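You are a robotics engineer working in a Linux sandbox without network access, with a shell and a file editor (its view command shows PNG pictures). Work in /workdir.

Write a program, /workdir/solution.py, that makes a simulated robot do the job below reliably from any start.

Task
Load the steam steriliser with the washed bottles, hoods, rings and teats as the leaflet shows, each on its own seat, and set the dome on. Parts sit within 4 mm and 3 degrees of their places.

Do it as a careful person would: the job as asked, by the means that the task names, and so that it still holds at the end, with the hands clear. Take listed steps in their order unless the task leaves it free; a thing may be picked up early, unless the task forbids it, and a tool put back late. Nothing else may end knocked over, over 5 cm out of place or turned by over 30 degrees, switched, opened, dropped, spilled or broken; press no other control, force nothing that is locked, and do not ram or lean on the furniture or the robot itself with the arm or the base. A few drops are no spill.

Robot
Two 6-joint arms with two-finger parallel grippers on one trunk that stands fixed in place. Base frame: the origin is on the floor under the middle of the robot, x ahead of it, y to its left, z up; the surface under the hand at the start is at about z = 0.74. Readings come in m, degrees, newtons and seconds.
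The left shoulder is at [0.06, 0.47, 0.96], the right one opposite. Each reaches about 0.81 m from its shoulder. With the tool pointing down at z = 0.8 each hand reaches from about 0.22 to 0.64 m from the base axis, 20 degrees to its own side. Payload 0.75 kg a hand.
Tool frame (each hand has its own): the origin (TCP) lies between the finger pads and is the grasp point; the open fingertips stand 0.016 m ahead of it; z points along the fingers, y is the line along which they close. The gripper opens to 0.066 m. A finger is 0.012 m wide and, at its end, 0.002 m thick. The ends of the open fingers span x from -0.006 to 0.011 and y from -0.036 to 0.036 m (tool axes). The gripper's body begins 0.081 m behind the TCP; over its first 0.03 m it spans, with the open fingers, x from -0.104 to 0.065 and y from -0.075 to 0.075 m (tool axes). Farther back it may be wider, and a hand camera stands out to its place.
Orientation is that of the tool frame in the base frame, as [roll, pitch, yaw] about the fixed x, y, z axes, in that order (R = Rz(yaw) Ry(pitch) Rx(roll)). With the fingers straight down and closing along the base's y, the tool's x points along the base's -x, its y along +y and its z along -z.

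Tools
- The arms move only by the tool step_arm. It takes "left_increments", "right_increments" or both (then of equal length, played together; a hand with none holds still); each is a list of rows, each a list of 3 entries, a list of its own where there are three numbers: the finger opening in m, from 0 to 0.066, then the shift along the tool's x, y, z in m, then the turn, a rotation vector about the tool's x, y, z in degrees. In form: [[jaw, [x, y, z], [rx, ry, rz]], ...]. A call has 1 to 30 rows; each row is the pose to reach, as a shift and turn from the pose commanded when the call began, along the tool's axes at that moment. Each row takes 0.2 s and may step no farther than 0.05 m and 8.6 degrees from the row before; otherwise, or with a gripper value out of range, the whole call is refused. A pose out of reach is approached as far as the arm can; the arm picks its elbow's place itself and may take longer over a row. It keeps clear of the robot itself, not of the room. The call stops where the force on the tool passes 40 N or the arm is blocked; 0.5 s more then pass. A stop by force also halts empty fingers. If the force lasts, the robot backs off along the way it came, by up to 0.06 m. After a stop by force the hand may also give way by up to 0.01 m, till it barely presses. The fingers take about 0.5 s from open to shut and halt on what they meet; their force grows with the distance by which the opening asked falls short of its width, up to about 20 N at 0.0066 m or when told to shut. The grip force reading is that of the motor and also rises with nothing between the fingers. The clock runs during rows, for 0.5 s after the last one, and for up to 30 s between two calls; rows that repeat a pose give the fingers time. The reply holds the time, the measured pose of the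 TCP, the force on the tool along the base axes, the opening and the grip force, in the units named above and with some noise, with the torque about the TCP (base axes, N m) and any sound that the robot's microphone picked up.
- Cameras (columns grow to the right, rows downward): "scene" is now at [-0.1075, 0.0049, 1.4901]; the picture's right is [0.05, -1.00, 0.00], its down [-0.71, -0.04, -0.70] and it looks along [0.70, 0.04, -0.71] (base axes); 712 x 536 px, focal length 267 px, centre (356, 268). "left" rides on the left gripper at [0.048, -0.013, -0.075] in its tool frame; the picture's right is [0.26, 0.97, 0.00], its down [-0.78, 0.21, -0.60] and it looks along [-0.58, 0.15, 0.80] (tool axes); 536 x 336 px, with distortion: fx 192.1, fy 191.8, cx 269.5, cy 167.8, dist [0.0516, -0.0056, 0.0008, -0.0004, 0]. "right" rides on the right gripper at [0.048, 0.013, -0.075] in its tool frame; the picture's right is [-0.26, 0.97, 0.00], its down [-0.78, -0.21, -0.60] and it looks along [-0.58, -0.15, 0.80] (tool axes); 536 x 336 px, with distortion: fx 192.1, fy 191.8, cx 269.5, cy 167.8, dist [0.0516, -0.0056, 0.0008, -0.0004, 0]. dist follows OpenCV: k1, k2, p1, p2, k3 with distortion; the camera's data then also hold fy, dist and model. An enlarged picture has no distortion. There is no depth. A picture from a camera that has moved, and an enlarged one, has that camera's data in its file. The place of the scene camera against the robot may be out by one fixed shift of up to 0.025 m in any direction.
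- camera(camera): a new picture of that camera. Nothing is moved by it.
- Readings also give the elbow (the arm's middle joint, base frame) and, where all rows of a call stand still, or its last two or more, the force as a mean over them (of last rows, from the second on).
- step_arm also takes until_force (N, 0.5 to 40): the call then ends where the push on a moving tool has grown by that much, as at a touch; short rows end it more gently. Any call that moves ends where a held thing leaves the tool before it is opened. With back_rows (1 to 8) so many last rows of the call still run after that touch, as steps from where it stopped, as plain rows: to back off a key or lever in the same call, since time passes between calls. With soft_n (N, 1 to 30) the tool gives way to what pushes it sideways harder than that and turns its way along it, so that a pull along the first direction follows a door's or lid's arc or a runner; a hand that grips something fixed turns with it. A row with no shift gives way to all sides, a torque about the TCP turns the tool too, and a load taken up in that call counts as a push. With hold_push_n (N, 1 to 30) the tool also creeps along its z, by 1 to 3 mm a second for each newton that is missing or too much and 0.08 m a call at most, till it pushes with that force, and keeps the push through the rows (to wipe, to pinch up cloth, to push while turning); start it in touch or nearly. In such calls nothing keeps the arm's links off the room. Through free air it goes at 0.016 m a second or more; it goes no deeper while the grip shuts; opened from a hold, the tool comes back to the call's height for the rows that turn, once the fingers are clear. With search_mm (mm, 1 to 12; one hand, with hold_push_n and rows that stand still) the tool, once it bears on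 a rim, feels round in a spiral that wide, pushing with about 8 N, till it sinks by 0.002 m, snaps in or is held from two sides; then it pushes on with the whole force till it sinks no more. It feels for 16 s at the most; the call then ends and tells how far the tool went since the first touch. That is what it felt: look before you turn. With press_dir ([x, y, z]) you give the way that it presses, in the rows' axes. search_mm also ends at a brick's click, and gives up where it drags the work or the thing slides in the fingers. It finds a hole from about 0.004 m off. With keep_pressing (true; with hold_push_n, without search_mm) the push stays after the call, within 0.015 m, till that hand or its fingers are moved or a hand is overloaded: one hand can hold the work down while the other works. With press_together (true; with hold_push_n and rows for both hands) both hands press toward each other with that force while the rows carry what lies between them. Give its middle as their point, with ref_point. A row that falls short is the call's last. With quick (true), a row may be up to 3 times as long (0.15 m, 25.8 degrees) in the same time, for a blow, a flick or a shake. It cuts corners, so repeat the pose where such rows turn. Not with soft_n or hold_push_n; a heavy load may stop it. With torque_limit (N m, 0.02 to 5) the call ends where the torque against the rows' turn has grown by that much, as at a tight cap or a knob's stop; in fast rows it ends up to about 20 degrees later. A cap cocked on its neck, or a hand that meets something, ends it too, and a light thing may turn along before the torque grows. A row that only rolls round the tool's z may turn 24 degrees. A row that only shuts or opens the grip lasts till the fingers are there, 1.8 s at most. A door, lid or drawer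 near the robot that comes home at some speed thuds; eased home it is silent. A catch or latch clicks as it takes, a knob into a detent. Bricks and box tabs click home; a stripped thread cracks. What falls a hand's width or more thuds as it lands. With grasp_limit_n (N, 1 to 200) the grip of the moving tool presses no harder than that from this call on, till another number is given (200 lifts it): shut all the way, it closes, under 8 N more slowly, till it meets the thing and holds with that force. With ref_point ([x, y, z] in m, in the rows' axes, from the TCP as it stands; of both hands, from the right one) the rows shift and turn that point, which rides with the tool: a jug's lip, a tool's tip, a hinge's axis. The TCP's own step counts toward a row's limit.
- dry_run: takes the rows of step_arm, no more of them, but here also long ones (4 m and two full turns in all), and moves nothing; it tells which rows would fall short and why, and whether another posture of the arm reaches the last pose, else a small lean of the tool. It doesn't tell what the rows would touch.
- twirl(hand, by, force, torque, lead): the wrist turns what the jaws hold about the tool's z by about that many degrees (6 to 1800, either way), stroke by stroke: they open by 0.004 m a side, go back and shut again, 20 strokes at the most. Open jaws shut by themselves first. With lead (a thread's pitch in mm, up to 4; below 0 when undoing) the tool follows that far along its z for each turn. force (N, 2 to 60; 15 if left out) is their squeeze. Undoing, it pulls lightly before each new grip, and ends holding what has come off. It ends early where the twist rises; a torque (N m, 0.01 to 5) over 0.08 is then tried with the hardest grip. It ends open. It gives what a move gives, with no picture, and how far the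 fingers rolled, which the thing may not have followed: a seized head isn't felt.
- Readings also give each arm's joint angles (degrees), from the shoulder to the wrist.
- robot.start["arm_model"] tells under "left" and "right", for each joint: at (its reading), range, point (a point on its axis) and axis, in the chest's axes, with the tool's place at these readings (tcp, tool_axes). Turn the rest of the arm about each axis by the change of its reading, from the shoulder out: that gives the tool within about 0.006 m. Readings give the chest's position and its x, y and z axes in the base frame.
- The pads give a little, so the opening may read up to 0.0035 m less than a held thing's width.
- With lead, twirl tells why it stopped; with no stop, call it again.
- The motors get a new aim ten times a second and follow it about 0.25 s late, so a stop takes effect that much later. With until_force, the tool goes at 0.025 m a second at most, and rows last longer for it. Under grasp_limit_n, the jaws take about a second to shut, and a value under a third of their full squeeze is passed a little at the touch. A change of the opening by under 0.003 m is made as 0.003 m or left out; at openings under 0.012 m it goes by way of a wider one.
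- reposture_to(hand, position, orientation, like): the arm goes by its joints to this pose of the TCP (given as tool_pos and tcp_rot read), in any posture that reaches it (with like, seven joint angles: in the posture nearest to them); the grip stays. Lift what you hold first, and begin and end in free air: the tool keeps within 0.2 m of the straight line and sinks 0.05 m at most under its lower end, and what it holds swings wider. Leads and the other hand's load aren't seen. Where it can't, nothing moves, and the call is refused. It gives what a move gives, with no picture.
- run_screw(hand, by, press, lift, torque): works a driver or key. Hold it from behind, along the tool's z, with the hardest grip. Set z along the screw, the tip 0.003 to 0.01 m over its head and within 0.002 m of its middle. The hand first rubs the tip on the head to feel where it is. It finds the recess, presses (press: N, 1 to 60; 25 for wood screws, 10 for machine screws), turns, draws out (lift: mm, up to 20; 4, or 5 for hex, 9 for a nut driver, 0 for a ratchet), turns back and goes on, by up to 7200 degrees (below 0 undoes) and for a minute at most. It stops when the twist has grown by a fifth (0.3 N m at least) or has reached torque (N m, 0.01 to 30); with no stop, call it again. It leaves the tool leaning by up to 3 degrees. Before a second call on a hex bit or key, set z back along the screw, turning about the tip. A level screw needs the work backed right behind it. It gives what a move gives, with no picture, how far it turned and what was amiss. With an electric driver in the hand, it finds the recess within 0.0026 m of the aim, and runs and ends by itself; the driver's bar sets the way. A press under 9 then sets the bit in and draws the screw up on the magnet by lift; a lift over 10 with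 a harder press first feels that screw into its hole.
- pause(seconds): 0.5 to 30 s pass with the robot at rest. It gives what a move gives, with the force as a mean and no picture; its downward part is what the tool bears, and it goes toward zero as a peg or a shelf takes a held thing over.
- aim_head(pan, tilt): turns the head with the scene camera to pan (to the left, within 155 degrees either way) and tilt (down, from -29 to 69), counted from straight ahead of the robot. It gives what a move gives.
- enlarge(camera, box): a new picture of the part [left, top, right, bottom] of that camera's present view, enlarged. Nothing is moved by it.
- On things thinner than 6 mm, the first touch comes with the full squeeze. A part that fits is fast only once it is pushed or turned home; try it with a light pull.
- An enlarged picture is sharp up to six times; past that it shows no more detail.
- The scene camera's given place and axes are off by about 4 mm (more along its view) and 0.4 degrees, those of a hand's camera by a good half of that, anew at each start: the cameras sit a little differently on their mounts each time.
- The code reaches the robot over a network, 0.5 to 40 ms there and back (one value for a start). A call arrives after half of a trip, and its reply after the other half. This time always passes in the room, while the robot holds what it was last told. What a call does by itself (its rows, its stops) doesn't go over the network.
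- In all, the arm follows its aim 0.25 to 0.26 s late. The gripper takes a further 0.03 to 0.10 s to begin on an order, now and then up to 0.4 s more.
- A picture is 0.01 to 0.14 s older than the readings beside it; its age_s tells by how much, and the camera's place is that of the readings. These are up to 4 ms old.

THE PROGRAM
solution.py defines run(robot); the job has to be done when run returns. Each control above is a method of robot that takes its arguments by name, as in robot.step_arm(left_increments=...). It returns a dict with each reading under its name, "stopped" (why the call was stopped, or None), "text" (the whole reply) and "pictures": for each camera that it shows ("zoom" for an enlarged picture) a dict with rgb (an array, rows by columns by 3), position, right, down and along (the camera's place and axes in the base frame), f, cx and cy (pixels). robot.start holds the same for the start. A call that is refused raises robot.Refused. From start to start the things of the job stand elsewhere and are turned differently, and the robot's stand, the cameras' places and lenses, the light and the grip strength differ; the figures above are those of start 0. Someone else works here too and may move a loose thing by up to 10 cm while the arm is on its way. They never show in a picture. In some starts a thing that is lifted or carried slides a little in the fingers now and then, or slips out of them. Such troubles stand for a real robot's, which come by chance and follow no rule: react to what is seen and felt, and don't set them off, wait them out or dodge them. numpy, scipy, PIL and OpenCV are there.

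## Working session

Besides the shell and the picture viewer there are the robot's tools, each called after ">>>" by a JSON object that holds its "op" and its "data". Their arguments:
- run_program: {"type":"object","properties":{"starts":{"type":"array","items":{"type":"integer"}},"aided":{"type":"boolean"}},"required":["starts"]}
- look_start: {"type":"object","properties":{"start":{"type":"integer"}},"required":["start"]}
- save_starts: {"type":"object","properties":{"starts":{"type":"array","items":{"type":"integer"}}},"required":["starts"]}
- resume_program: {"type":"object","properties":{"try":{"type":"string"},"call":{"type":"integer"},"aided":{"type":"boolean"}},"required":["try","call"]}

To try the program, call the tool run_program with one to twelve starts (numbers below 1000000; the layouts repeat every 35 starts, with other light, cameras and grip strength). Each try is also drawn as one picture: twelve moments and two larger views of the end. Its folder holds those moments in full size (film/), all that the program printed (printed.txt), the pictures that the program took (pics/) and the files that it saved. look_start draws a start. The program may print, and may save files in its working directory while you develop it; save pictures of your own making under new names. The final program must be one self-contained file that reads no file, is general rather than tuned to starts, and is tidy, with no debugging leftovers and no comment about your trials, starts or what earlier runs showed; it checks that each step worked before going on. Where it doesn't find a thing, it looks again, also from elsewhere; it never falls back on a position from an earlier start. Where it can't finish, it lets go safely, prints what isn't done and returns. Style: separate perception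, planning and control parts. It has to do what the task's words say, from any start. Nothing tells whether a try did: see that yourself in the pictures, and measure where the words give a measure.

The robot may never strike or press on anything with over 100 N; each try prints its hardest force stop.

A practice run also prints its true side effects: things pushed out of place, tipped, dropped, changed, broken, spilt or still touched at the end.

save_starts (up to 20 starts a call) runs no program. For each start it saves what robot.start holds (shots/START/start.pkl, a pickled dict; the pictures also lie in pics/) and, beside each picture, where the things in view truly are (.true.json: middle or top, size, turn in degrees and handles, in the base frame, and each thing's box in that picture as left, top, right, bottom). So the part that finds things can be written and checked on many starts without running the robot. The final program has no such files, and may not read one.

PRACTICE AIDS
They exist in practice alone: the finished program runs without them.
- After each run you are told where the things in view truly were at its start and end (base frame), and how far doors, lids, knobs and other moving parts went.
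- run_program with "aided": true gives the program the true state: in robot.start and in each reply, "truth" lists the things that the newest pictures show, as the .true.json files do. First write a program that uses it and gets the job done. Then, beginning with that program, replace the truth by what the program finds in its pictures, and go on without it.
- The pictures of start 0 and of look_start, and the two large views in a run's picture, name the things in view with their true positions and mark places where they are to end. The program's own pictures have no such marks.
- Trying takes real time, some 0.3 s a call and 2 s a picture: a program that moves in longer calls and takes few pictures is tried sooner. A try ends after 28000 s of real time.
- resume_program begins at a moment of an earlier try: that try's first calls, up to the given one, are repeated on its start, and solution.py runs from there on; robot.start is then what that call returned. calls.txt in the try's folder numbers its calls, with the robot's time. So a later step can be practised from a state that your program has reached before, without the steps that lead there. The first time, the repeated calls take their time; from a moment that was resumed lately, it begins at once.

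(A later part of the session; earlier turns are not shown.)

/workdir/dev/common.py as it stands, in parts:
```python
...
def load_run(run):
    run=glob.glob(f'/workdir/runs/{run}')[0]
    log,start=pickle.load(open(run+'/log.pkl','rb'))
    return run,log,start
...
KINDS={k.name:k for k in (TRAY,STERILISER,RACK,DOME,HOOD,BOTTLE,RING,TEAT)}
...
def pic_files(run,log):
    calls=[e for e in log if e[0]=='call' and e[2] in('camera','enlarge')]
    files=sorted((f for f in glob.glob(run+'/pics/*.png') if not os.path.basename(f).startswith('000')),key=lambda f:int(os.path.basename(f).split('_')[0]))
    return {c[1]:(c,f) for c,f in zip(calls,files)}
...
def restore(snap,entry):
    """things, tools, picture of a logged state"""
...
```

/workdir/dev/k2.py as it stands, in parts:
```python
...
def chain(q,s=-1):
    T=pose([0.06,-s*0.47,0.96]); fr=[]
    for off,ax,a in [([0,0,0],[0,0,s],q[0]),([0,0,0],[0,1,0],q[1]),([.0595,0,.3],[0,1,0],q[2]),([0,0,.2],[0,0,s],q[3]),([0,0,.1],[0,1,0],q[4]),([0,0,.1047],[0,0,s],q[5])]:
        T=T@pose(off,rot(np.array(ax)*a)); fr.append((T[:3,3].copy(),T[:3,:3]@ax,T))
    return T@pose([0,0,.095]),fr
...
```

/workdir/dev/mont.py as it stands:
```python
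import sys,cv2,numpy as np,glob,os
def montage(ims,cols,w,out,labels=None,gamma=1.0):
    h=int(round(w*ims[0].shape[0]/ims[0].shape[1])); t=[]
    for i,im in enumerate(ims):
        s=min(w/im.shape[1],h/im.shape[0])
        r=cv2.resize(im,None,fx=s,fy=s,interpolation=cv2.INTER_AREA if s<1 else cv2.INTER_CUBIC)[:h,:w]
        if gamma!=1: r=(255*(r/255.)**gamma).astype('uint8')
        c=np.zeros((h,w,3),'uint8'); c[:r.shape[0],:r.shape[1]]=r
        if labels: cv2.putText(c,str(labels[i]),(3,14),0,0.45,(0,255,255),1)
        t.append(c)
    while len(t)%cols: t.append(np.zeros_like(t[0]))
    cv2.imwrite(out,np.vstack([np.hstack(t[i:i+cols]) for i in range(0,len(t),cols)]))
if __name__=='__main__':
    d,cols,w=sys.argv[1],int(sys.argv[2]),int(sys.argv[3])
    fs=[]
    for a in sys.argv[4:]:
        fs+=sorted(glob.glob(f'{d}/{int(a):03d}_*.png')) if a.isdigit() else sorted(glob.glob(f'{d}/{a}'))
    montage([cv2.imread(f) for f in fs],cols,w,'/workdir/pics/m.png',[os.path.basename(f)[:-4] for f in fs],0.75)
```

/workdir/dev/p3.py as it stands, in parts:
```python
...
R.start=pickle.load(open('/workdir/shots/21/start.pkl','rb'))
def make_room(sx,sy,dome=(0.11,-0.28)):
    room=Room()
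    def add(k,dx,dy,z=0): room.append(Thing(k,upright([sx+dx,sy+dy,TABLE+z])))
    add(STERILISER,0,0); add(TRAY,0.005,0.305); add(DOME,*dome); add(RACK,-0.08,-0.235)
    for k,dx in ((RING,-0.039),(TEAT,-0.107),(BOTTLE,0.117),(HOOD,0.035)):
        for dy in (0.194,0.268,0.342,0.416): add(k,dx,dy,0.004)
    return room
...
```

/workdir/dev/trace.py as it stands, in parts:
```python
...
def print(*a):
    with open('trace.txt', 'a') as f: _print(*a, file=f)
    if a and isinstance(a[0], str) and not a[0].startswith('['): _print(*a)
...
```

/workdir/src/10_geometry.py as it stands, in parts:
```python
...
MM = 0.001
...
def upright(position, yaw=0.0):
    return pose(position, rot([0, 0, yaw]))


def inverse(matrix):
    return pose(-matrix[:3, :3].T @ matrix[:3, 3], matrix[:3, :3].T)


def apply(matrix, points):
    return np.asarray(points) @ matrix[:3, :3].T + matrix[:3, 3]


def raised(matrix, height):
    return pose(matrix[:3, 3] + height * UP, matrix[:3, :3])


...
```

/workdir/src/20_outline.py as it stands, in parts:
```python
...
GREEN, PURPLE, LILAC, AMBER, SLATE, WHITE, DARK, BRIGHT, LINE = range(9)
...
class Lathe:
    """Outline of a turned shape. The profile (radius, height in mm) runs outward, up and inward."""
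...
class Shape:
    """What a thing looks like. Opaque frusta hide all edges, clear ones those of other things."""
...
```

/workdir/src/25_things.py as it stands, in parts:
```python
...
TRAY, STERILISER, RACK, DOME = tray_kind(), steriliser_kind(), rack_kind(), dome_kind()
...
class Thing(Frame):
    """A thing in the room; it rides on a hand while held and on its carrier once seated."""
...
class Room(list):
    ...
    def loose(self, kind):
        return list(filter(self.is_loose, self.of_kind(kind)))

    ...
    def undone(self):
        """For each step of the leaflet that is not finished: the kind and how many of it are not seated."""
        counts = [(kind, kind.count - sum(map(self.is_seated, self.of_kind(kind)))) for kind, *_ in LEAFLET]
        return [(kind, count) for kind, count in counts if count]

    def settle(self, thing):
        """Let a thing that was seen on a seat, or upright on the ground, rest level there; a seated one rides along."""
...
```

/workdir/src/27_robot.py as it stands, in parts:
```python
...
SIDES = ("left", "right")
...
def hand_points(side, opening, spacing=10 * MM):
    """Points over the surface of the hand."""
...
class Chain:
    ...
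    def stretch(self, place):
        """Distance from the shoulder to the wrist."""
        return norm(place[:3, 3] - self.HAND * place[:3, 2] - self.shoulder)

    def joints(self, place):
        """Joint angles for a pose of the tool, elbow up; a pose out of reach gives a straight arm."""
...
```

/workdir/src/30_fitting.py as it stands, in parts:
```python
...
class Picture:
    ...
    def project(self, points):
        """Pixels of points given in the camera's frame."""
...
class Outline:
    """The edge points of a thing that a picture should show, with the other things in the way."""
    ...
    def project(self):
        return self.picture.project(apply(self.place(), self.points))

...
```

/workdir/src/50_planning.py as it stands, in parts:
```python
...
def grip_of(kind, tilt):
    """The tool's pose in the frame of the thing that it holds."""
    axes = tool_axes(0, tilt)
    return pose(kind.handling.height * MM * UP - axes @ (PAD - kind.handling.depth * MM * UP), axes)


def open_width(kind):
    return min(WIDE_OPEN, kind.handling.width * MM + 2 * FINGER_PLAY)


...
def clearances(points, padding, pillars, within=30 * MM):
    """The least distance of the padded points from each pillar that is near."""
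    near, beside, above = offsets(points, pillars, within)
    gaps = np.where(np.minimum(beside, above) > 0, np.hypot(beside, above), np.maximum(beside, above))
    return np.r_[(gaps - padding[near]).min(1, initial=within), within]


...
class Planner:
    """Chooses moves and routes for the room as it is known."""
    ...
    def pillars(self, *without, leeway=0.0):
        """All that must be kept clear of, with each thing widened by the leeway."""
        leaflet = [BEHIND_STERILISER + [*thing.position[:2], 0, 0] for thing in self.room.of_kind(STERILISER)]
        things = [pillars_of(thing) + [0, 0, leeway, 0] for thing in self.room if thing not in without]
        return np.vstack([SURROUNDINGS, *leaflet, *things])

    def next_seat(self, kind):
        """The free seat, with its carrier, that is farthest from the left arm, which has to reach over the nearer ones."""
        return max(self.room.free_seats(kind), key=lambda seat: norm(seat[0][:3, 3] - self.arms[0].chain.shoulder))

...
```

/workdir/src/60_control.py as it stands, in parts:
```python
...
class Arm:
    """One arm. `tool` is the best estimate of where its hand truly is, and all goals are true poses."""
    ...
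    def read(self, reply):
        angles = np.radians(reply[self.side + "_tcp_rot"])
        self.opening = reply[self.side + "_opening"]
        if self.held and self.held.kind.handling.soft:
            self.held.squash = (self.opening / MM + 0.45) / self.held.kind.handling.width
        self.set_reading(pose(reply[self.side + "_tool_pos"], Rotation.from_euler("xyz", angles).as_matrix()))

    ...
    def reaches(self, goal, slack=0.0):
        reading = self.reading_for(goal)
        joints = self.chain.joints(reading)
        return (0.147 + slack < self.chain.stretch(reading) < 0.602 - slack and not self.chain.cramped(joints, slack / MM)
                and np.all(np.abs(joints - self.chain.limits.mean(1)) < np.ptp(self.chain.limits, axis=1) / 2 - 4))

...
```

```bash
cd /workdir && sed -i 's/dome=(0.11,-0.28)/dome=(0.11,-0.365)/' dev/p3.py && (time python3 dev/p3.py 0.526,0.05) & (cd /workdir; sleep 1; python3 dev/p3.py 0.476,0.05 > /tmp/o1.txt; cat /tmp/o1.txt); wait
```

```text
NONE hood [0.5974 0.05  ]
   hood left cost 4.10 tilt 56 yaws -80 0 clear [9.9 7.5] stretch 0.505 0.572 t 1.0 [0.561 0.466] [ 0.526  -0.0214]
   hood left cost 1.67 tilt 30 yaws -40 -90 clear [16.  8.] stretch 0.422 0.529 t 0.9 [0.561 0.392] [0.526  0.1214]
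   hood left cost 1.52 tilt 30 yaws 10 0 clear [16.  8.] stretch 0.434 0.513 t 0.5 [0.561 0.318] [0.4546 0.05  ]
   bottle left cost 5.99 tilt 44 yaws -40 -30 clear [20.1  3.6] stretch 0.481 0.563 t 0.4 [0.643 0.466] [ 0.5765 -0.0005]
   bottle left cost 0.53 tilt 37 yaws -50 -70 clear [25.3 17.2] stretch 0.504 0.544 t 0.4 [0.643 0.392] [0.5765 0.1005]
   bottle left cost 0.43 tilt 37 yaws -40 -20 clear [20.1 17.2] stretch 0.494 0.529 t 0.5 [0.643 0.318] [ 0.4755 -0.0005]
   bottle left cost 0.16 tilt 30 yaws -30 -30 clear [30. 23.] stretch 0.526 0.467 t 0.3 [0.643 0.244] [0.4755 0.1005]
NONE rack [0.526 0.05 ]
   ring left cost 9.70 tilt 50 yaws -90 -80 clear [3.5 3.4] stretch 0.460 0.573 t 1.0 [0.487 0.466] [0.589 0.05 ]
   ring left cost 7.36 tilt 50 yaws -140 0 clear [3.5 3.5] stretch 0.554 0.579 t 0.9 [0.487 0.392] [ 0.526 -0.013]
   ring left cost 4.38 tilt 10 yaws -40 -40 clear [5.2 5.2] stretch 0.422 0.577 t 0.9 [0.487 0.318] [0.526 0.113]
   ring left cost 4.56 tilt 20 yaws -90 -60 clear [4.5 4.5] stretch 0.455 0.537 t 0.6 [0.487 0.244] [0.463 0.05 ]
   teat left cost 9.70 tilt 37 yaws 10 -30 clear [9.7 0.9] stretch 0.295 0.586 t 0.6 [0.419 0.318] [0.572 0.004]
   teat left cost 2.57 tilt 30 yaws 30 -40 clear [10.   6.7] stretch 0.300 0.551 t 0.8 [0.419 0.392] [0.572 0.096]
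   teat left cost 2.54 tilt 20 yaws 0 -50 clear [10.5  7.2] stretch 0.367 0.581 t 0.7 [0.419 0.244] [0.48  0.004]
   teat left cost 2.58 tilt 10 yaws 10 40 clear [11.2  8. ] stretch 0.326 0.584 t 0.3 [0.419 0.466] [0.48  0.096]
NONE dome [0.526 0.05 ]
0.526 0.05 HO! hoL56 hoL30 hoL30 boL44 boL37 boL37 boL30 RA! riL50 riL50 riL10 riL20 teL37 teL30 teL20 teL10 DO!
   hood left cost 3.94 tilt 56 yaws -80 0 clear [9.9 7.5] stretch 0.459 0.548 t 1.4 [0.511 0.466] [ 0.476  -0.0214]
   hood left cost 4.52 tilt 50 yaws -40 -90 clear [9.7 7.3] stretch 0.334 0.552 t 0.8 [0.511 0.392] [0.5474 0.05  ]
   hood left cost 1.63 tilt 30 yaws -50 0 clear [16.  8.] stretch 0.392 0.487 t 1.1 [0.511 0.318] [0.4046 0.05  ]
   hood left cost 1.92 tilt 30 yaws -60 -90 clear [13.1  8. ] stretch 0.422 0.485 t 0.5 [0.511 0.244] [0.476  0.1214]
   bottle left cost 1.20 tilt 30 yaws -40 -30 clear [20.2 14.4] stretch 0.461 0.573 t 0.6 [0.593 0.466] [ 0.5265 -0.0005]
   bottle left cost 0.36 tilt 30 yaws -40 -10 clear [20.2 21.5] stretch 0.457 0.534 t 0.8 [0.593 0.392] [ 0.4255 -0.0005]
   bottle left cost 0.34 tilt 30 yaws -50 -80 clear [25.4 21.5] stretch 0.475 0.532 t 0.4 [0.593 0.318] [0.5265 0.1005]
   bottle left cost 0.07 tilt 20 yaws -30 -40 clear [30.  24.4] stretch 0.514 0.466 t 0.3 [0.593 0.244] [0.4255 0.1005]
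   rack right cost 1.72 tilt 44 yaws 90 90 clear [14.5  9.1] stretch 0.366 0.574 t 0.1 [ 0.396 -0.185] [0.476 0.05 ]
   ring left cost 6.73 tilt 37 yaws -110 -0 clear [3.7 3.7] stretch 0.435 0.577 t 1.3 [0.437 0.244] [ 0.476 -0.013]
   ring left cost 6.64 tilt 37 yaws -110 -90 clear [3.7 3.7] stretch 0.422 0.576 t 0.8 [0.437 0.318] [0.539 0.05 ]
   ring left cost 4.07 tilt 10 yaws -40 -50 clear [5.2 5.2] stretch 0.356 0.540 t 0.8 [0.437 0.392] [0.413 0.05 ]
   ring left cost 4.57 tilt 10 yaws -90 -40 clear [5.2 5.2] stretch 0.378 0.539 t 0.4 [0.437 0.466] [0.476 0.113]
   teat left cost 6.70 tilt 30 yaws 10 -20 clear [10.   2.3] stretch 0.269 0.583 t 0.8 [0.369 0.318] [0.522 0.004]
   teat left cost 2.11 tilt 20 yaws -50 -50 clear [10.5  7.2] stretch 0.269 0.550 t 1.4 [0.369 0.466] [0.43  0.004]
   teat left cost 2.13 tilt 20 yaws 40 -40 clear [10.5  7.2] stretch 0.284 0.549 t 0.8 [0.369 0.392] [0.522 0.096]
   teat left cost 2.01 tilt 0 yaws -20 40 clear [12.   8.6] stretch 0.386 0.554 t 0.6 [0.369 0.244] [0.43  0.096]
   dome right cost 1.21 tilt 56 yaws 40 40 clear [30.  24.3] stretch 0.406 0.519 t 0.2 [ 0.586 -0.315] [0.476 0.05 ]
0.476 0.05 hoL56 hoL50 hoL30 hoL30 boL30 boL30 boL30 boL20 raR44 riL37 riL37 riL10 riL10 teL30 teL20 teL20 teL0 doR56
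real	0m13.559s
user	0m12.827s
sys	0m0.762s
```

```bash
cd /workdir && (python3 dev/p3.py 0.326,0.0 0.326,0.05 0.326,0.1 0.326,0.15 0.326,0.2 0.376,0.0 0.376,0.2 0.426,0.0 0.426,0.2 > /tmp/o1.txt &  python3 dev/p3.py 0.476,0.0 0.476,0.15 0.476,0.2 0.526,0.0 0.526,0.1 0.526,0.15 0.576,0.05 0.576,0.1 0.491,0.035 0.491,0.115 0.441,0.165 > /tmp/o2.txt; wait; cat /tmp/o1.txt /tmp/o2.txt)
```

```text
0.326 0.0 hoL56 hoL20 hoL37 hoL37 boL20 boL30 boL20 boL20 raR10 riL37 riL20 riL0 riL10 teL30 teL10 teL20 teL30 doR37
0.326 0.05 hoL20 hoL10 hoL30 hoL30 boL10 boL10 boL20 boL20 raL30 riL0 riL0 riL0 riL10 teL20 teL10 teL20 teL30 doR44
0.326 0.1 hoL20 hoL10 hoL37 hoL37 boL10 boL0 boL20 boL20 raL20 riL0 riL0 riL0 riL10 teL10 teL20 teL20 teL30 doR50
0.326 0.15 hoL20 hoL20 hoL30 hoL30 boL10 boL0 boL20 boL20 raL20 riL0 riL0 riL0 riL10 teL10 teL20 teL20 teL30 doR56
0.326 0.2 hoL20 hoL20 hoL30 hoL30 boL10 boL20 boL0 boL20 raL10 riL0 riL0 riL0 riL0 teL10 teL20 teL20 teL30 doR20 doL30
0.376 0.0 hoL56 hoL50 hoL37 hoL30 boL30 boL30 boL20 boL20 raR20 riL37 riL30 riL0 riL10 teL37 teL20 teL10 teL0 doR37
0.376 0.2 hoL20 hoL37 hoL30 hoL30 boL10 boL0 boL20 boL20 raL20 riL0 riL0 riL0 riL20 teL0 teL0 teL0 teL0 doR20 doL30
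0.426 0.0 hoL56 hoL50 hoL20 hoL20 boL37 boL30 boL30 boL20 raR30 riL44 riL37 riL10 riL10 teR44 teL20 teL20 teL0 doR44
0.426 0.2 hoL20 hoL30 hoL30 hoL30 boL10 boL0 boL20 boL20 raL20 riL0 riL0 riL0 riL10 teL0 teL0 teL0 teL0 doR30 doL30
0.476 0.0 HO! hoL56 hoL30 hoL30 boL44 boL37 boL37 boL20 raR44 riL50 riL50 riL10 riL20 teL37 teL30 teL20 teL10 doR50
0.476 0.15 hoL56 hoL20 hoL30 hoL30 boL20 boL20 boL20 boL20 raL30 riL10 riL10 riL0 riL10 teL30 teL10 teL0 teL0 doR37 doL37
0.476 0.2 hoL20 hoL20 hoL30 hoL30 boL20 boL10 boL20 boL20 raL20 riL0 riL0 riL0 riL10 teL10 teL0 teL0 teL0 doR37 doL30
0.526 0.0 HO! HO! hoL30 hoL30 BO! boL44 boL44 boL30 raR50 riL56 riL56 riL20 riL20 TE! teL37 teL30 teL20 doR56
0.526 0.1 hoL56 hoL50 hoL30 hoL30 boL30 boL30 boL30 boL20 raR10 raL30 riL44 riL44 riL10 riL10 teL30 teL20 teL20 teL0 doR37 doL56
0.526 0.15 hoL56 hoL50 hoL30 hoL30 boL30 boL30 boL30 boL20 raL37 riL37 riL30 riL10 riL10 teL37 teL10 teL10 teL0 doR44 doL44
0.576 0.05 HO! HO! hoL37 hoL30 BO! boL44 boL44 boL30 RA! riL50 riL50 riL20 riL20 TE! teL37 teL30 teL20 DO!
0.576 0.1 HO! hoL50 hoL30 hoL30 boL44 boL44 boL37 boL30 raR20 raL50 riL37 riL44 riL20 riL20 TE! teL30 teL20 teL20 DO!
0.491 0.035 hoL56 hoL50 hoL30 hoL30 boL37 boL30 boL30 boL20 raR56 riL44 riL44 riL10 riL20 teL37 teL20 teL20 teL0 doR56
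0.491 0.115 hoL56 hoL50 hoL30 hoL30 boL30 boL30 boL20 boL20 raL37 riL37 riL30 riL10 riL10 teL37 teL10 teL10 teL0 doR37 doL44
0.441 0.165 hoL10 hoL20 hoL30 hoL30 boL10 boL10 boL20 boL20 raL20 riL0 riL0 riL0 riL10 teL0 teL0 teL0 teL0 doR30 doL37
```

```bash
cd /workdir && cat > dev/p4.py <<'E'
import sys; A=sys.argv[1:]; sys.argv=sys.argv[:1]
exec(open('/workdir/dev/p3.py').read())
sx,sy=map(float,A[0].split(',')); kind=KINDS[A[1]]; side=A[2]; nth=int(A[3]) if len(A)>3 else 0
room=make_room(sx,sy); arms=[Arm(R,s) for s in SIDES]; P=Planner(arms,room); arm=arms[SIDES.index(side)]
while room.undone()[0][0] is not kind or nth:
    k=room.undone()[0][0]; nth-=k is kind; t=room.loose(k)[0]; t.local=P.next_seat(k)[0]; room.settle(t)
seat=P.next_seat(kind)[0]; thing=room.loose(kind)[0]; print(seat[:3,3])
hand=hand_points(arm.side,open_width(kind)); padding=np.interp(hand[:,2],[-80*MM,10*MM],[4*MM,0]); pil=P.pillars(thing)
for tilt in (30,37,44,50,56,62,68,74):
    grip=grip_of(kind,tilt); row=[]
    for yaw in range(-130,131,10):
        if kind.period and yaw%90: continue
        turned=seat@upright([0,0,0],yaw); ends=[raised(turned@grip,l*MM) for l in (0,kind.handling.lift+10)]
        st=max(arm.chain.stretch(e) for e in ends); g=clearances(apply(ends[0],hand),padding,pil).min()*1000
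        if st<0.612 and g>-4: row.append('%d: s%.0f g%.0f%s'%(yaw,st*1000,g,'' if all(arm.reaches(e) for e in ends) else ' X'))
    print(tilt,' | '.join(row))
E
for a in "hood left" "hood right" "rack right" "rack left" "dome right" "dome left"; do echo "== $a"; python3 dev/p4.py 0.526,0.05 $a; done
```

```text
== hood left
[0.5974 0.05   0.8002]
30 
37 
44 -90: s605 g2 X
50 -90: s597 g5 X | -80: s574 g-3
56 -90: s591 g7 X | -80: s565 g-0
62 -90: s587 g-2 X | -80: s559 g-2
68 
74 
== hood right
[0.5974 0.05   0.8002]
30 
37 
44 
50 
56 
62 80: s609 g-2 X
68 
74 
== rack right
[0.526  0.05   0.8982]
30 
37 
44 
50 90: s607 g9 X
56 0: s611 g9 X | 90: s595 g9
62 0: s602 g9 | 90: s585 g9
68 0: s594 g9 | 90: s576 g9
74 0: s587 g9 | 90: s568 g9
== rack left
[0.526  0.05   0.8982]
30 -90: s596 g9 | 0: s588 g9
37 -90: s580 g9 | 0: s570 g9
44 -90: s566 g9 | 0: s554 g9
50 -90: s554 g9 | 0: s540 g9
56 -90: s543 g9 | 0: s528 g9
62 -90: s534 g9 | 0: s517 g9
68 -90: s525 g9 | 0: s508 g9
74 -90: s519 g9 | 0: s501 g9
== dome right
[0.526  0.05   0.8002]
30 
37 
44 
50 
56 40: s608 g24 X | 50: s606 g24 X | 60: s610 g24 X
62 30: s598 g25 | 40: s589 g24 | 50: s587 g23 X | 60: s592 g24 | 70: s602 g25 X
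68 20: s597 g22 | 30: s581 g23 | 40: s572 g19 X | 50: s570 g17 X | 60: s575 g19 | 70: s586 g22 | 80: s604 g23 X
74 10: s605 g16 X | 20: s583 g16 | 30: s566 g16 | 40: s557 g14 | 50: s554 g12 X | 60: s559 g13 | 70: s572 g16 | 80: s591 g16
== dome left
[0.526  0.05   0.8002]
30 
37 -40: s612 g23 X
44 -70: s604 g23 X | -60: s594 g23 | -50: s588 g23 | -40: s587 g23 | -30: s590 g23 | -20: s598 g23 | -10: s609 g23 X
50 -80: s601 g24 | -70: s585 g24 | -60: s574 g24 | -50: s567 g24 | -40: s566 g24 | -30: s569 g24 | -20: s578 g24 | -10: s591 g24 | 0: s608 g24 X
56 -90: s606 g24 X | -80: s585 g24 | -70: s567 g24 | -60: s554 g24 | -50: s547 g24 | -40: s545 g24 X | -30: s549 g24 | -20: s559 g24 | -10: s574 g24 | 0: s593 g24
62 -90: s593 g25 | -80: s569 g25 | -70: s550 g25 | -60: s536 g24 | -50: s528 g23 X | -40: s526 g24 X | -30: s530 g25 | -20: s541 g25 | -10: s557 g25 | 0: s578 g25 | 10: s603 g25 X
68 -100: s608 g23 X | -90: s580 g24 | -80: s555 g23 | -70: s534 g22 | -60: s519 g19 | -50: s510 g17 | -40: s507 g19 X | -30: s512 g23 | -20: s524 g22 | -10: s542 g23 | 0: s565 g24 | 10: s591 g23
74 -100: s598 g16 | -90: s568 g16 | -80: s542 g16 | -70: s520 g16 | -60: s503 g13 | -50: s493 g12 X | -40: s491 g14 X | -30: s496 g16 X | -20: s509 g16 | -10: s528 g16 | 0: s552 g16 | 10: s580 g16 | 20: s610 g16 X
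```

```bash
cd /workdir && cat >> dev/p4.py <<'E'
print(arm.chain.limits)
if len(A)>4:
    tilt,yaw=map(float,A[4].split(','))
    for l in (0,kind.handling.lift+10,70):
        e=raised(seat@upright([0,0,0],yaw)@grip_of(kind,tilt),l*MM); print(l,arm.chain.stretch(e),arm.chain.joints(e),arm.reaches(e))
E
python3 dev/p4.py 0.526,0.05 hood left 0 56,-90 | tail -9;  python3 dev/p4.py 0.526,0.05 hood left 0 50,-90 | tail -3; python3 dev/p4.py 0.526,0.05 dome right 0 68,50 | tail -3; python3 -c "
import pickle;s=pickle.load(open('/workdir/shots/21/start.pkl','rb'));print(s['arm_model']['left'])"
```

```text
[[-175.  175.]
 [-104.   70.]
 [   2.  178.]
 [-175.  175.]
 [-105.  126.]
 [-175.  175.]]
0 0.5913878202891951 [ 24.6172  67.9537  36.302   58.773   61.8095 -88.595 ] False
19 0.5911655429867474 [ 24.6172  66.0171  36.4949  57.9923  62.7236 -86.9174] False
70 0.5935833064280222 [ 24.6172  62.1689  34.3117  55.5699  66.0308 -81.3217] True
0 0.596966312970732 [ 25.8064  68.9551  30.8597  50.105   64.0125 -80.7075] False
19 0.5973022952724099 [ 25.8064  67.3185  30.4835  49.3776  65.3134 -79.008 ] False
70 0.6011797399903691 [ 25.8064  64.9485  25.4465  47.1172  70.2506 -73.0404] True
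0 0.5171836908091264 [ 47.4513  37.0347  73.9976  67.3337   2.5609 -68.2686] False
162 0.569929205933831 [47.4513 32.2395 50.8743  4.8794 28.994  -5.2256] True
70 0.534617298380774 [ 47.4513  32.9257  67.346   11.4569  11.98   -12.1691] False
{'at': [50.03, 5.42, 0.0, 82.41, 0.03, 93.0, 49.8], 'range': [[-175.0, 175.0], [-104.0, 70.0], [0.0, 0.0], [2.0, 178.0], [-175.0, 175.0], [-105.0, 126.0], [-175.0, 175.0]], 'point': [[0.06, 0.47, -0.048], [0.06, 0.47, 0.0], [0.06, 0.47, 0.0], [0.1163, 0.4029, 0.293], [0.2447, 0.2497, 0.3006], [0.3089, 0.1731, 0.3044], [0.3078, 0.1742, 0.1996]], 'axis': [[0.0, 0.0, -1.0], [0.7664, 0.6424, 0.0], [0.0, 0.0, 0.0], [0.7664, 0.6424, 0.0], [-0.6419, 0.7658, -0.0378], [0.7664, 0.6424, -0.0005], [0.0098, -0.0108, 0.9999]], 'slides': [False, False, False, False, False, False, False], 'tcp': [0.307, 0.1753, 0.1047], 'tool_axes': [[-1.0, 0.0031, 0.009], [0.0032, 0.9999, 0.0108], [-0.009, 0.0108, -0.9999]]}
```

```bash
cd /workdir && grep -n -A40 "PICK dome" runs/031_start84/trace.txt | cut -c1-170 | head -70; ls runs/031_start84 | tail -25 | tr '\n' ' '; cat dev/trace.py
```

```text
632:[622 769s] PICK dome right tilt 30 yaws 30 40 (0.578 -0.269 0.740) -> (0.356 -0.118 0.740)
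633-[623 773s]   travel r True sigma 5.9 left (0.3 -1.6 1.1 -0.5 -0.4 -0.4)
634-[624 773s]   orient r True sup 0.84 n 108 chi 0.7 (-0.6 -3.4 -1.1 -0.2 0.0 -0.0) sd (1.7 2.3 1.8 0.3 0.3 0.3)
635-[625 774s]   travel r True sigma 2.5 left (-0.8 3.1 0.7 -0.1 -0.3 0.4)
636-[626 774s]   orient r True sup 0.85 n 99 chi 1.0 (0.1 -0.2 -0.1 -0.0 0.0 -0.0) sd (1.7 2.0 1.7 0.2 0.3 0.2)
637-[626 774s]   refit dome   True sup 0.94 n 199 chi 0.4 (-0.8 -0.7 -0.1 0.0 0.0 0.0) sd (0.4 0.3 0.4)
638-[627 776s]   travel r True sigma 2.3 left (-1.3 -0.5 -36.0 -0.2 -0.1 0.1)
639-[628 776s]   orient r True sup 0.80 n 70 chi 0.2 (0.1 0.3 0.1 -0.1 -0.0 -0.0) sd (1.1 2.0 1.8 0.2 0.3 0.2)
640-[629 777s]   bring 1 calls, z 218.8 left (-0.5 -0.5 0.1 0.1 0.1 -0.2) F [8.9, 2.5, 0.4] jaw 44.0
641-[632 781s]   bring 3 calls, z 182.7 left (-0.5 -0.4 -0.5 0.1 0.4 0.0) F [-2.7, -0.2, 0.9] jaw 44.0
642-[633 781s]   orient r False sup 0.58 n 18 chi 0.4 (-0.1 0.0 0.3 0.0 -0.0 0.0) sd (1.1 2.0 1.7 0.2 0.3 0.2)
643-[633 781s]   refit dome   True sup 0.96 n 159 chi 0.8 (0.6 0.7 -0.4 0.0 0.0 0.0) sd (0.3 0.1 0.2)
644-[634 783s]   jaw 0 {'grasp_limit_n': 200} -> 0.0312 31.5
645-[636 787s]   orient r False sup 0.35 n 37 chi 0.9 (0.4 -0.4 -1.3 -0.1 0.2 0.0) sd (1.7 2.7 2.1 0.3 0.3 0.2)
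646-[637 787s]   refit dome held scene True sup 0.92 n 226 chi 3.5 (1.0 0.1 0.6 -0.1 -0.1 -0.0) sd (0.1 0.2 0.2 2.7 0.2 3.1)
647-[637 787s]   inhand dome True  sup 0.96 chi 0.4 (-1.0 0.3 0.7 -0.1 -0.4 0.1) sup 0.97 chi 0.1 (-1.0 0.3 0.7 -0.1 -0.4 0.0) n 138 sq 1.000
648-[638 787s]   carrier ste 0.85/0.85 0.1 (-0.1 0.0 0.0 0.0 0.0 0.0)
649-[639 792s]   travel r True sigma 1.4 left (0.0 -0.0 -222.6 -0.0 0.5 0.2)
650-[640 792s]   carrier ste 0.84/0.85 0.1 (-0.1 -0.0 0.0 0.0 0.0 0.0)
651-[641 795s]   travel r True sigma 1.4 left (-0.3 -1.0 -111.0 0.1 -0.0 -0.0)
652-[642 795s]   orient r True sup 0.57 n 428 chi 0.9 (0.6 -0.0 0.8 0.0 -0.0 0.2) sd (0.5 0.6 0.6 0.1 0.1 0.1)
653-[643 795s]   refit dome held scene True sup 0.95 n 199 chi 1.4 (-0.7 0.7 -0.2 0.1 0.2 -0.5) sd (0.2 0.2 0.3 2.7 0.2 3.1)
654-[643 795s]   inhand dome True  sup 0.93 chi 1.5 (1.0 0.5 0.2 -0.1 -0.0 0.1) sup 0.92 chi 0.2 (1.0 0.5 0.1 -0.1 -0.0 0.1) n 139 sq 1.000
655-[643 795s] PUT dome  grip error (-0.4 1.9 1.4 -0.2 -0.2 0.7)
656-[644 796s]   bring 1 calls, z 110.9 left (-0.6 -0.1 2.3 0.1 0.1 -0.1) F [4.3, 5.5, -1.2] jaw 31.2
657-[645 799s]   bring 1 calls, z 160.0 left (-0.4 1.7 -0.5 0.3 0.1 -0.1) F [1.3, 1.1, -6.0] jaw 31.2
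658-[646 799s]   orient r True sup 0.60 n 639 chi 0.9 (0.8 0.3 -0.2 -0.1 -0.0 -0.0) sd (0.5 0.5 0.5 0.1 0.1 0.1)
659-[647 799s]   refit dome held scene True sup 0.94 n 186 chi 1.3 (-0.3 0.5 -0.0 0.0 0.1 -0.4) sd (0.2 0.2 0.2 2.7 0.2 3.1)
660-[647 799s]   inhand dome True  sup 0.80 chi 0.6 (-0.2 -1.0 -0.1 0.2 -0.1 -0.1) sup 0.81 chi 0.2 (-0.2 -1.0 -0.2 0.2 -0.1 -0.2) n 140 sq 1.000
661-[651 805s]   bring 4 calls, z 110.0 left (1.9 -1.5 0.8 -0.1 -0.0 -0.1) F [-1.6, -0.4, -0.6] jaw 31.2
662-[652 805s]   orient r True sup 0.54 n 397 chi 0.6 (0.1 -0.1 0.2 -0.0 0.0 0.1) sd (0.4 0.5 0.5 0.1 0.1 0.1)
663-[653 805s]   refit dome held scene True sup 0.95 n 199 chi 1.3 (-0.1 -0.4 0.0 -0.1 0.2 0.5) sd (0.2 0.2 0.2 2.7 0.2 3.1)
664-[653 805s]   inhand dome True  sup 0.90 chi 0.6 (0.1 -0.6 -0.1 0.1 -0.1 -0.1) sup 0.90 chi 0.3 (0.1 -0.6 -0.2 0.1 -0.1 -0.1) n 140 sq 1.000
665-[656 809s]   bring 3 calls, z 96.0 left (-0.5 0.5 -1.0 0.0 0.1 0.2) F [1.0, -0.4, -5.4] jaw 31.2
666-[657 809s]   orient r True sup 0.56 n 380 chi 0.7 (-0.0 -0.1 0.3 0.0 0.0 0.1) sd (0.4 0.5 0.4 0.1 0.1 0.1)
667-[658 809s]   refit dome held scene True sup 0.94 n 203 chi 1.2 (-0.2 0.8 -0.1 0.2 0.1 -0.4) sd (0.2 0.2 0.2 2.7 0.2 3.1)
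668-[658 809s]   inhand dome True  sup 0.91 chi 0.6 (-0.3 0.3 0.1 0.0 -0.2 0.0) sup 0.91 chi 0.2 (-0.2 0.3 0.0 0.0 -0.2 0.1) n 140 sq 1.000
669-[662 814s]   bring 4 calls, z 52.0 left (0.5 -0.5 0.4 -0.3 0.0 0.3) F [4.7, 5.7, -3.7] jaw 31.2
670-[663 814s]   orient r True sup 0.66 n 332 chi 0.7 (0.1 -0.4 -0.1 0.0 0.0 0.0) sd (0.5 0.4 0.5 0.1 0.1 0.1)
671-[664 814s]   refit dome held scene True sup 0.90 n 197 chi 1.1 (-0.4 1.0 -0.0 0.2 0.2 -0.4) sd (0.2 0.2 0.3 2.7 0.3 3.1)
672-[664 814s]   inhand dome True  sup 0.99 chi 0.6 (0.2 -0.8 -0.2 0.1 -0.0 -0.1) sup 1.00 chi 0.2 (0.2 -0.8 -0.4 0.1 -0.0 -0.1) n 140 sq 1.000
--
689:[686 831s] PICK dome left tilt 50 yaws -50 -60 (0.360 -0.119 0.740) -> (0.471 0.097 0.800)
690-[688 841s]   travel l True sigma 1.2 left (-0.0 3.3 -7.0 -0.1 0.8 -0.3)
691-[689 841s]   orient l True sup 0.80 n 248 chi 0.8 (-0.3 -0.2 -0.1 0.1 0.0 0.1) sd (0.5 0.3 0.4 0.1 0.1 0.1)
692-[690 842s]   travel l True sigma 0.7 left (2.3 3.5 -5.3 0.3 0.2 0.4)
693-[691 842s]   orient l True sup 0.79 n 227 chi 0.6 (0.1 -0.1 0.2 0.0 -0.0 0.0) sd (0.5 0.3 0.3 0.1 0.1 0.1)
694-[691 842s]   refit dome   True sup 0.78 n 162 chi 0.6 (-0.9 -0.1 0.4 0.0 0.0 0.0) sd (0.4 0.3 0.4)
695-[692 844s]   travel l True sigma 1.2 left (1.8 -3.1 -32.5 -0.3 -0.0 0.2)
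696-[693 844s]   orient l False sup 0.00 n 0 chi 0.0 (0.0 0.0 0.0 0.0 0.0 0.0) sd (1.1 1.1 1.1 0.2 0.2 0.2)
697-[694 845s]   bring 1 calls, z 215.1 left (0.7 -0.1 0.9 -0.0 0.1 0.2) F [-3.7, 8.2, -0.7] jaw 44.3
698-[697 849s]   bring 3 calls, z 182.6 left (-0.6 0.2 -1.2 0.2 0.3 0.2) F [-2.3, 5.0, 1.8] jaw 44.3
699-[698 849s]   orient l False sup 0.00 n 0 chi 0.0 (0.0 0.0 0.0 0.0 0.0 0.0) sd (1.2 1.1 1.1 0.2 0.2 0.2)
700-[698 849s]   refit dome   True sup 0.91 n 84 chi 0.4 (0.3 -0.2 -0.3 0.0 0.0 0.0) sd (0.2 0.2 0.1)
701-[699 850s]   bring 1 calls, z 182.3 left (-0.7 -0.5 -0.5 0.1 0.1 -0.0) F [-1.9, 6.0, 1.5] jaw 44.3
702-[700 852s]   jaw 0 {'grasp_limit_n': 200} -> 0.0314 31.3
703-[702 856s]   orient l False sup 0.00 n 0 chi 0.0 (0.0 0.0 0.0 0.0 0.0 0.0) sd (1.0 1.0 1.0 0.2 0.2 0.2)
704-[703 856s]   refit dome held scene True sup 0.92 n 166 chi 0.9 (0.4 0.5 -0.0 0.1 -0.0 -0.7) sd (0.2 0.2 0.2 3.2 0.2 3.1)
705-[703 856s]   inhand dome True  sup 0.97 chi 0.7 (-1.1 -0.3 1.4 0.1 -0.6 -0.1) sup 0.97 chi 0.1 (-1.1 -0.3 1.3 0.1 -0.7 -0.1) n 72 sq 1.000
706-[704 856s]   carrier ste 0.85/0.86 0.1 (-0.1 -0.0 0.0 0.0 0.0 0.0)
707-[705 861s]   travel l True sigma 1.2 left (1.0 -1.3 -154.2 -0.4 0.1 -0.3)
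708-[706 861s]   carrier ste 0.82/0.83 0.1 (-0.1 -0.0 0.0 0.0 0.0 0.0)
709-[707 862s]   travel l True sigma 1.2 left (0.4 -0.7 -160.2 0.3 0.6 0.5)
710-[708 862s]   orient l False sup 0.00 n 0 chi 0.0 (0.0 0.0 0.0 0.0 0.0 0.0) sd (1.2 1.2 1.2 0.2 0.2 0.2)
711-[709 862s]   refit dome held scene True sup 0.86 n 197 chi 2.6 (-0.2 0.7 -0.7 0.2 -0.1 1.0) sd (0.1 0.2 0.2 3.1 0.1 3.1)
712-[709 862s]   inhand dome True  sup 0.94 chi 0.3 (-0.2 -0.7 0.2 0.1 -0.1 -0.2) sup 0.96 chi 0.2 (-0.2 -0.8 0.1 0.1 -0.1 -0.2) n 72 sq 1.000
713-[709 862s] PUT dome  grip error (0.3 -0.7 1.0 -0.2 -0.4 -0.3)
714-[710 863s]   bring 1 calls, z 219.8 left (-0.2 0.1 -0.7 -0.1 0.4 -0.0) F [-6.9, 4.1, -5.7] jaw 31.4
715-[711 864s]   bring 1 calls, z 220.2 left (-0.3 1.3 -0.7 0.1 0.2 0.1) F [-6.1, 3.4, -5.8] jaw 31.4
716-[712 864s]   orient l False sup 0.00 n 0 chi 0.0 (0.0 0.0 0.0 0.0 0.0 0.0) sd (1.2 1.2 1.2 0.2 0.2 0.2)
v606.jpg v626.jpg v633.jpg v637.jpg v643.jpg v647.jpg v653.jpg v658.jpg v664.jpg v670.jpg v673.jpg v676.jpg v691.jpg v698.jpg v703.jpg v709.jpg v713.jpg v717.jpg v723.jpg v729.jpg v735.jpg v740.jpg v744.jpg v747.jpg v750.jpg # ---- development tracing (not part of the final program)
import traceback
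STATE = {'robot': None, 'count': 0, 'limit': 99, 'pics': True}
_print = print
def print(*a):
    with open('trace.txt', 'a') as f: _print(*a, file=f)
    if a and isinstance(a[0], str) and not a[0].startswith('['): _print(*a)
def tag(): return '[%d %.0fs]' % (STATE['robot'].n, STATE['robot'].clock)
def fm(v, k=1): return '(' + ' '.join('%.*f' % (k, x) for x in v) + ')'
def tw(d): return fm(np.r_[d[:3] * 1000, d[3:]])
_locate = locate
LAST = {}
def locate(frame, unknowns, *a):
    LAST['prev'] = LAST.get('fit'); LAST['fit'] = _locate(frame, unknowns, *a); LAST['U'] = unknowns; LAST.setdefault('all', []).append(LAST['fit'])
    return LAST['fit']
def snapshot(eyes):
    return dict(things=[(t.kind.name, t.place.copy(), [a.side for a in eyes.arms if a.tool is t.parent]) for t in eyes.room],
                arms={a.side: (a.tool.place.copy(), a.camera.local.copy(), a.reading.copy(), a.opening) for a in eyes.arms}, scene=eyes.scene_camera.place.copy())
def patch(cls, name):
    def deco(f):
        old = getattr(cls, name); setattr(cls, name, lambda *a, **k: f(old, *a, **k))
    return deco
@patch(Eyes, 'orient')
def _(old, self, arm, picture, landmarks):
    LAST['all'] = []; before = arm.tool.place; ok = old(self, arm, picture, landmarks); f = max(LAST['all'], key=lambda f: support(f) - 0.005 * norm(f.change) ** 2)
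    if len(LAST['all']) > 1: print(tag(), 'LOCK', fm([support(f) for f in LAST['all']], 2))
    print(tag(), '  orient', arm.side[0], ok, 'sup %.2f n %d chi %.1f' % (support(f), sum(f.found.values()), norm(f.change)), tw(difference(f.local, before)), 'sd', tw(np.sqrt(np.diag(LAST['U'] @ f.covariance @ LAST['U'].T))))
    LOG.append(('state', STATE['robot'].n, 'orient', snapshot(self)))
    LAST['pic'] = picture
    return ok
@patch(Eyes, 'refit')
def _(old, self, thing, picture, unknowns, *a, **k):
    before = thing.place; ok = old(self, thing, picture, unknowns, *a, **k); f = LAST['fit']
    after = f.local if thing.parent is None else thing.parent.place @ f.local
    print(tag(), '  refit', thing.kind.name, 'held' if any(a.held is thing for a in self.arms) else '', 'scene' if picture.camera is self.scene_camera else '', ok, 'sup %.2f n %d chi %.1f' % (support(f), sum(f.found.values()), norm(f.change)), tw(difference(after, before)), 'sd', fm(np.sqrt(np.diag(f.covariance)) * np.linalg.norm(unknowns * np.c_[[1e3, 1e3, 1e3, 1, 1, 1]], axis=0)))
    LOG.append(('state', STATE['robot'].n, 'refit', snapshot(self)))
    if STATE['pics']: cv2.imwrite('v%03d.jpg' % STATE['robot'].n, draw(picture, self.room, self.room, 1.5 if picture.size[0] < 600 else 1))
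    return ok
@patch(Arm, 'bring')
def _(old, self, frame, goal, *a, **k):
    n = STATE['robot'].n; r = old(self, frame, goal, *a, **k)
    print(tag(), '  bring', STATE['robot'].n - n, 'calls, z %.1f' % (goal[2, 3] * 1000 - 740), 'left', tw(difference(goal, frame.place)), 'F', STATE['robot'].last[self.side + '_wrist_force'], 'jaw %.1f' % (self.opening * 1000))
    return r
@patch(Arm, 'set_jaw')
def _(old, self, opening, **k):
    r = old(self, opening, **k); l = STATE['robot'].last
    print(tag(), '  jaw', opening, k, '->', self.opening, l[self.side + '_finger_force'])
    return r
@patch(Job, 'travel')
def _(old, self, arm, goal, *a, **k):
    u = arm.uncertainty(goal); r = old(self, arm, goal, *a, **k)
    print(tag(), '  travel', arm.side[0], r, 'sigma %.1f' % (u * 1000), 'left', tw(difference(goal, arm.tool.place)))
    return r
class Enough(BaseException): pass
@patch(Job, 'pick')
def _(old, self, move):
    if STATE['count'] >= STATE['limit']:
        for arm in self.arms: self.park(arm)
        raise Enough()
    STATE['count'] += 1; STATE['job'] = self; STATE['move'] = move
    print(tag(), 'PICK', move.thing.kind.name, move.arm.side, 'tilt %.0f yaws %.0f %.0f' % (180 - tilt_of(move.grip), bearing(move.start[:3, 0]), bearing(move.goal[:3, 0])), fm(move.start[:3, 3], 3), '->', fm(move.goal[:3, 3], 3))
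    return old(self, move)
@patch(Job, 'lower')
def _(old, self, arm, goal):
    t = arm.held
    print(tag(), 'PUT', t.kind.name, '' if norm(difference(goal, STATE['move'].goal)[3:]) < 4 else 'REPLANNED', 'grip error', tw(difference(t.local, inverse(STATE['move'].grip))))
    STATE['goal'] = goal; r = old(self, arm, goal)
    if not r: print(tag(), 'LOWER FAILED')
    return r
@patch(Eyes, 'see_in_hand')
def _(old, self, arm, picture):
    t = arm.held; grip = arm.grip; fits = []
    self.fit = lambda *a: fits.append(Eyes.fit(self, *a)) or fits[-1]
    r = old(self, arm, picture); del self.fit
    print(tag(), '  inhand', t.kind.name, r, 'SLID' if arm.grip is not grip and t.kind is not DOME else '', *('sup %.2f chi %.1f %s' % (support(f), norm(f.change), tw(difference(f.local, grip))) for f in fits[:2]), 'n', fits[0].expected[t], 'sq %.3f' % (t.squash + .03 * fits[0].change[6:].sum()))
    LOG.append(('state', STATE['robot'].n, 'refit', snapshot(self)))
    if t.kind is not DOME: cv2.imwrite('v%03d.jpg' % STATE['robot'].n, draw(picture, self.room, self.room))
    return r
@patch(Eyes, 'see_at_rest')
def _(old, self, thing, *pictures):
    r = old(self, thing, *pictures); a, b = LAST['prev'], LAST['fit']
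    if STATE.get('survey'):
        LAST['gone'].append('%s%s %.2f/%.2f %.1f%s' % (thing.kind.name[:3], '*' if self.room.is_seated(thing) else '', support(a), support(b), miss(r.local, thing.local)[0], ' ASKEW %s' % fm(miss(r.local, thing.local)) if r is b else ''))
        return r
    print(tag(), 'REST', thing.kind.name, 'ASKEW' if r is b else '', 'level %.2f askew %.2f n %d' % (support(a), support(b), b.expected[thing]), fm(miss(a.local, STATE['goal'])), 'askew', fm(miss(b.local, STATE['goal'])), 'sd %.1f' % b.spread[3:5].max())
    cv2.imwrite('v%03d.jpg' % STATE['robot'].n, draw(pictures[0], self.room, self.room))
    home = thing.local; thing.local = r.local; LOG.append(('state', STATE['robot'].n, 'rest', snapshot(self))); thing.local = home
    return r
@patch(Eyes, 'confirm')
def _(old, self, thing, picture):
    inside = STATE.get('survey'); STATE['survey'] = True; before = thing.place
    if not inside: LAST['gone'] = []
    r = old(self, thing, picture); STATE['survey'] = inside
    if not r: LAST['gone'].append('GONE')
    if not inside: print(tag(), '  carrier', *LAST['gone'], tw(difference(thing.place, before)))
    return r
@patch(Eyes, 'scene_picture')
def _(old, self, points):
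    LAST['scene'] = old(self, points); return LAST['scene']
@patch(Eyes, 'survey')
def _(old, self):
    LAST['gone'] = []; STATE['survey'] = True
    try: old(self); p = LAST['scene']
    finally: STATE['survey'] = False
    print(tag(), 'SURVEY', len(self.room), '|'.join(LAST['gone']))
    LOG.append(('state', STATE['robot'].n, 'survey', snapshot(self)))
    cv2.imwrite('s%03d.jpg' % STATE['robot'].n, draw(p, self.room, self.room, 1))
    return p
_init = Setback.__init__
def _setback(self, *a):
    _init(self, *a); print(tag(), 'SETBACK', *a)
Setback.__init__ = _setback
_run = run
def run(robot):
    robot = STATE['robot'] = Recorder(robot); t = time.time()
    try: _run(robot)
    except Enough: pass
    except BaseException: print(traceback.format_exc())
    finally:
        pickle.dump((LOG, robot.start), open('log.pkl', 'wb'))
        for e in LOG:
            if e[0] == 'call' and (e[4].get('stopped') or 'sound' in e[4].get('text', '')): print('NOTE', e[1], e[4].get('stopped'), [l for l in e[4]['text'].splitlines() if 'sound' in l])
        print('END', tag(), 'real %.0f' % (time.time() - t))
```

```bash
cd /workdir && cat > dev/d1.py <<'E'
# dome profile from hand pictures: draw (r,z) grid in the plane facing the camera
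exec(open('/workdir/dev/common.py').read())
run,log,start=load_run('031_start84'); P=pic_files(run,log)
st=[e for e in log if e[0]=='state' and e[2]=='orient' and e[1] in P and 560<e[1]<700]
ims=[]
prof=[(104,0),(104,120),(104,135),(100,145),(90,153),(60,159),(0,160)]
for e in st:
    things,tools,pic=restore(e[3],P[e[1]])
    d=[t for t in things if t.kind is DOME][0]
    rel=apply(inverse(d.place),pic.camera.position)
    top=apply(inverse(pic.camera.place),apply(d.place,[0,0,.15])); px=pic.project(top)
    if top[2]>0.1 and 30<px[0]<500 and 20<px[1]<320: print(e[1],P[e[1]][0][3],rel,px)
E
python3 dev/d1.py
```

```text
569 {'camera': 'left'} [-0.2023  0.3556  0.2863] [181.5438 250.0134]
575 {'camera': 'left'} [-0.2019  0.358   0.2638] [177.5818 264.5869]
578 {'camera': 'left'} [-0.2018  0.3575  0.2573] [177.1358 269.861 ]
580 {'camera': 'left'} [-0.2024  0.3565  0.2571] [177.1092 269.5707]
618 {'camera': 'right'} [-0.3793 -0.0126  0.3218] [144.3287 250.1271]
620 {'camera': 'right'} [-0.3164  0.088   0.2761] [ 92.813  175.1685]
622 {'camera': 'right'} [-0.3004  0.1113  0.2381] [ 34.7118 199.4755]
624 {'camera': 'right'} [-0.1243  0.0089  0.2759] [278.8742 127.6517]
626 {'camera': 'right'} [-0.1233  0.0079  0.2773] [281.9739 125.1209]
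628 {'camera': 'right'} [-0.081   0.011   0.2604] [257.9225  58.3027]
633 {'camera': 'right'} [-0.0821  0.0113  0.2242] [265.719  104.1415]
636 {'camera': 'right'} [-0.0828  0.0111  0.2246] [266.0604 104.9194]
642 {'camera': 'right'} [-0.0833  0.0111  0.2246] [266.3997 106.9759]
646 {'camera': 'right'} [-0.0828  0.0103  0.2254] [266.9072 104.7103]
652 {'camera': 'right'} [-0.083   0.0097  0.2253] [266.8694 105.1474]
657 {'camera': 'right'} [-0.0829  0.0109  0.2251] [265.7149 105.3795]
663 {'camera': 'right'} [-0.0828  0.01    0.2254] [266.757  105.0858]
669 {'camera': 'right'} [-0.0827  0.0096  0.2254] [266.7966 105.1217]
672 {'camera': 'right'} [-0.0826  0.0089  0.2255] [266.9405 104.8645]
675 {'camera': 'right'} [-0.0826  0.0099  0.2269] [264.4773 101.5825]
689 {'camera': 'left'} [-0.1156 -0.0175  0.2816] [267.1284 116.0188]
691 {'camera': 'left'} [-0.1172 -0.0175  0.2803] [270.1197 118.9037]
```

```bash
cd /workdir && cat > dev/d1.py <<'E'
exec(open('/workdir/dev/common.py').read())
run,log,start=load_run('031_start84'); P=pic_files(run,log)
st=[e for e in log if e[0]=='state' and e[2]=='orient' and e[1] in P and 500<e[1]<700]
prof=[(0,0),(104,0),(104,130),(100,143),(90,153),(60,159),(0,160)]
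ims=[]
for e in st:
    things,tools,pic=restore(e[3],P[e[1]])
    d=[t for t in things if t.kind is DOME][0]
    rel=apply(inverse(d.place),pic.camera.position)
    top=apply(inverse(pic.camera.place),apply(d.place,[0,0,.15])); px=pic.project(top)
    if e[1] in (575,618,620,622):
        im=(255*(np.clip(pic.rgb[:,:,::-1],0,255)/255.)**.7).astype('uint8'); S=5
        im=cv2.resize(im,None,fx=S,fy=S,interpolation=cv2.INTER_CUBIC)
        t=Thing(DOME,d.place,shape=Shape([Lathe(prof,GREEN,spacing=4)])); o=Outline(pic,t)
        for p in o.pixels: cv2.circle(im,tuple(((p+.5)*S).astype(int).tolist()),2,(0,0,255),-1)
        c=((px+.5)*S).astype(int); im=cv2.copyMakeBorder(im,500,500,500,500,0); ims.append(im[c[1]+150:c[1]+850,c[0]+50:c[0]+950])
cv2.imwrite('/workdir/pics/dome_prof.png',np.vstack([np.hstack(ims[:2]),np.hstack(ims[2:])]))
E
python3 dev/d1.py
```

```text
(no output)
```

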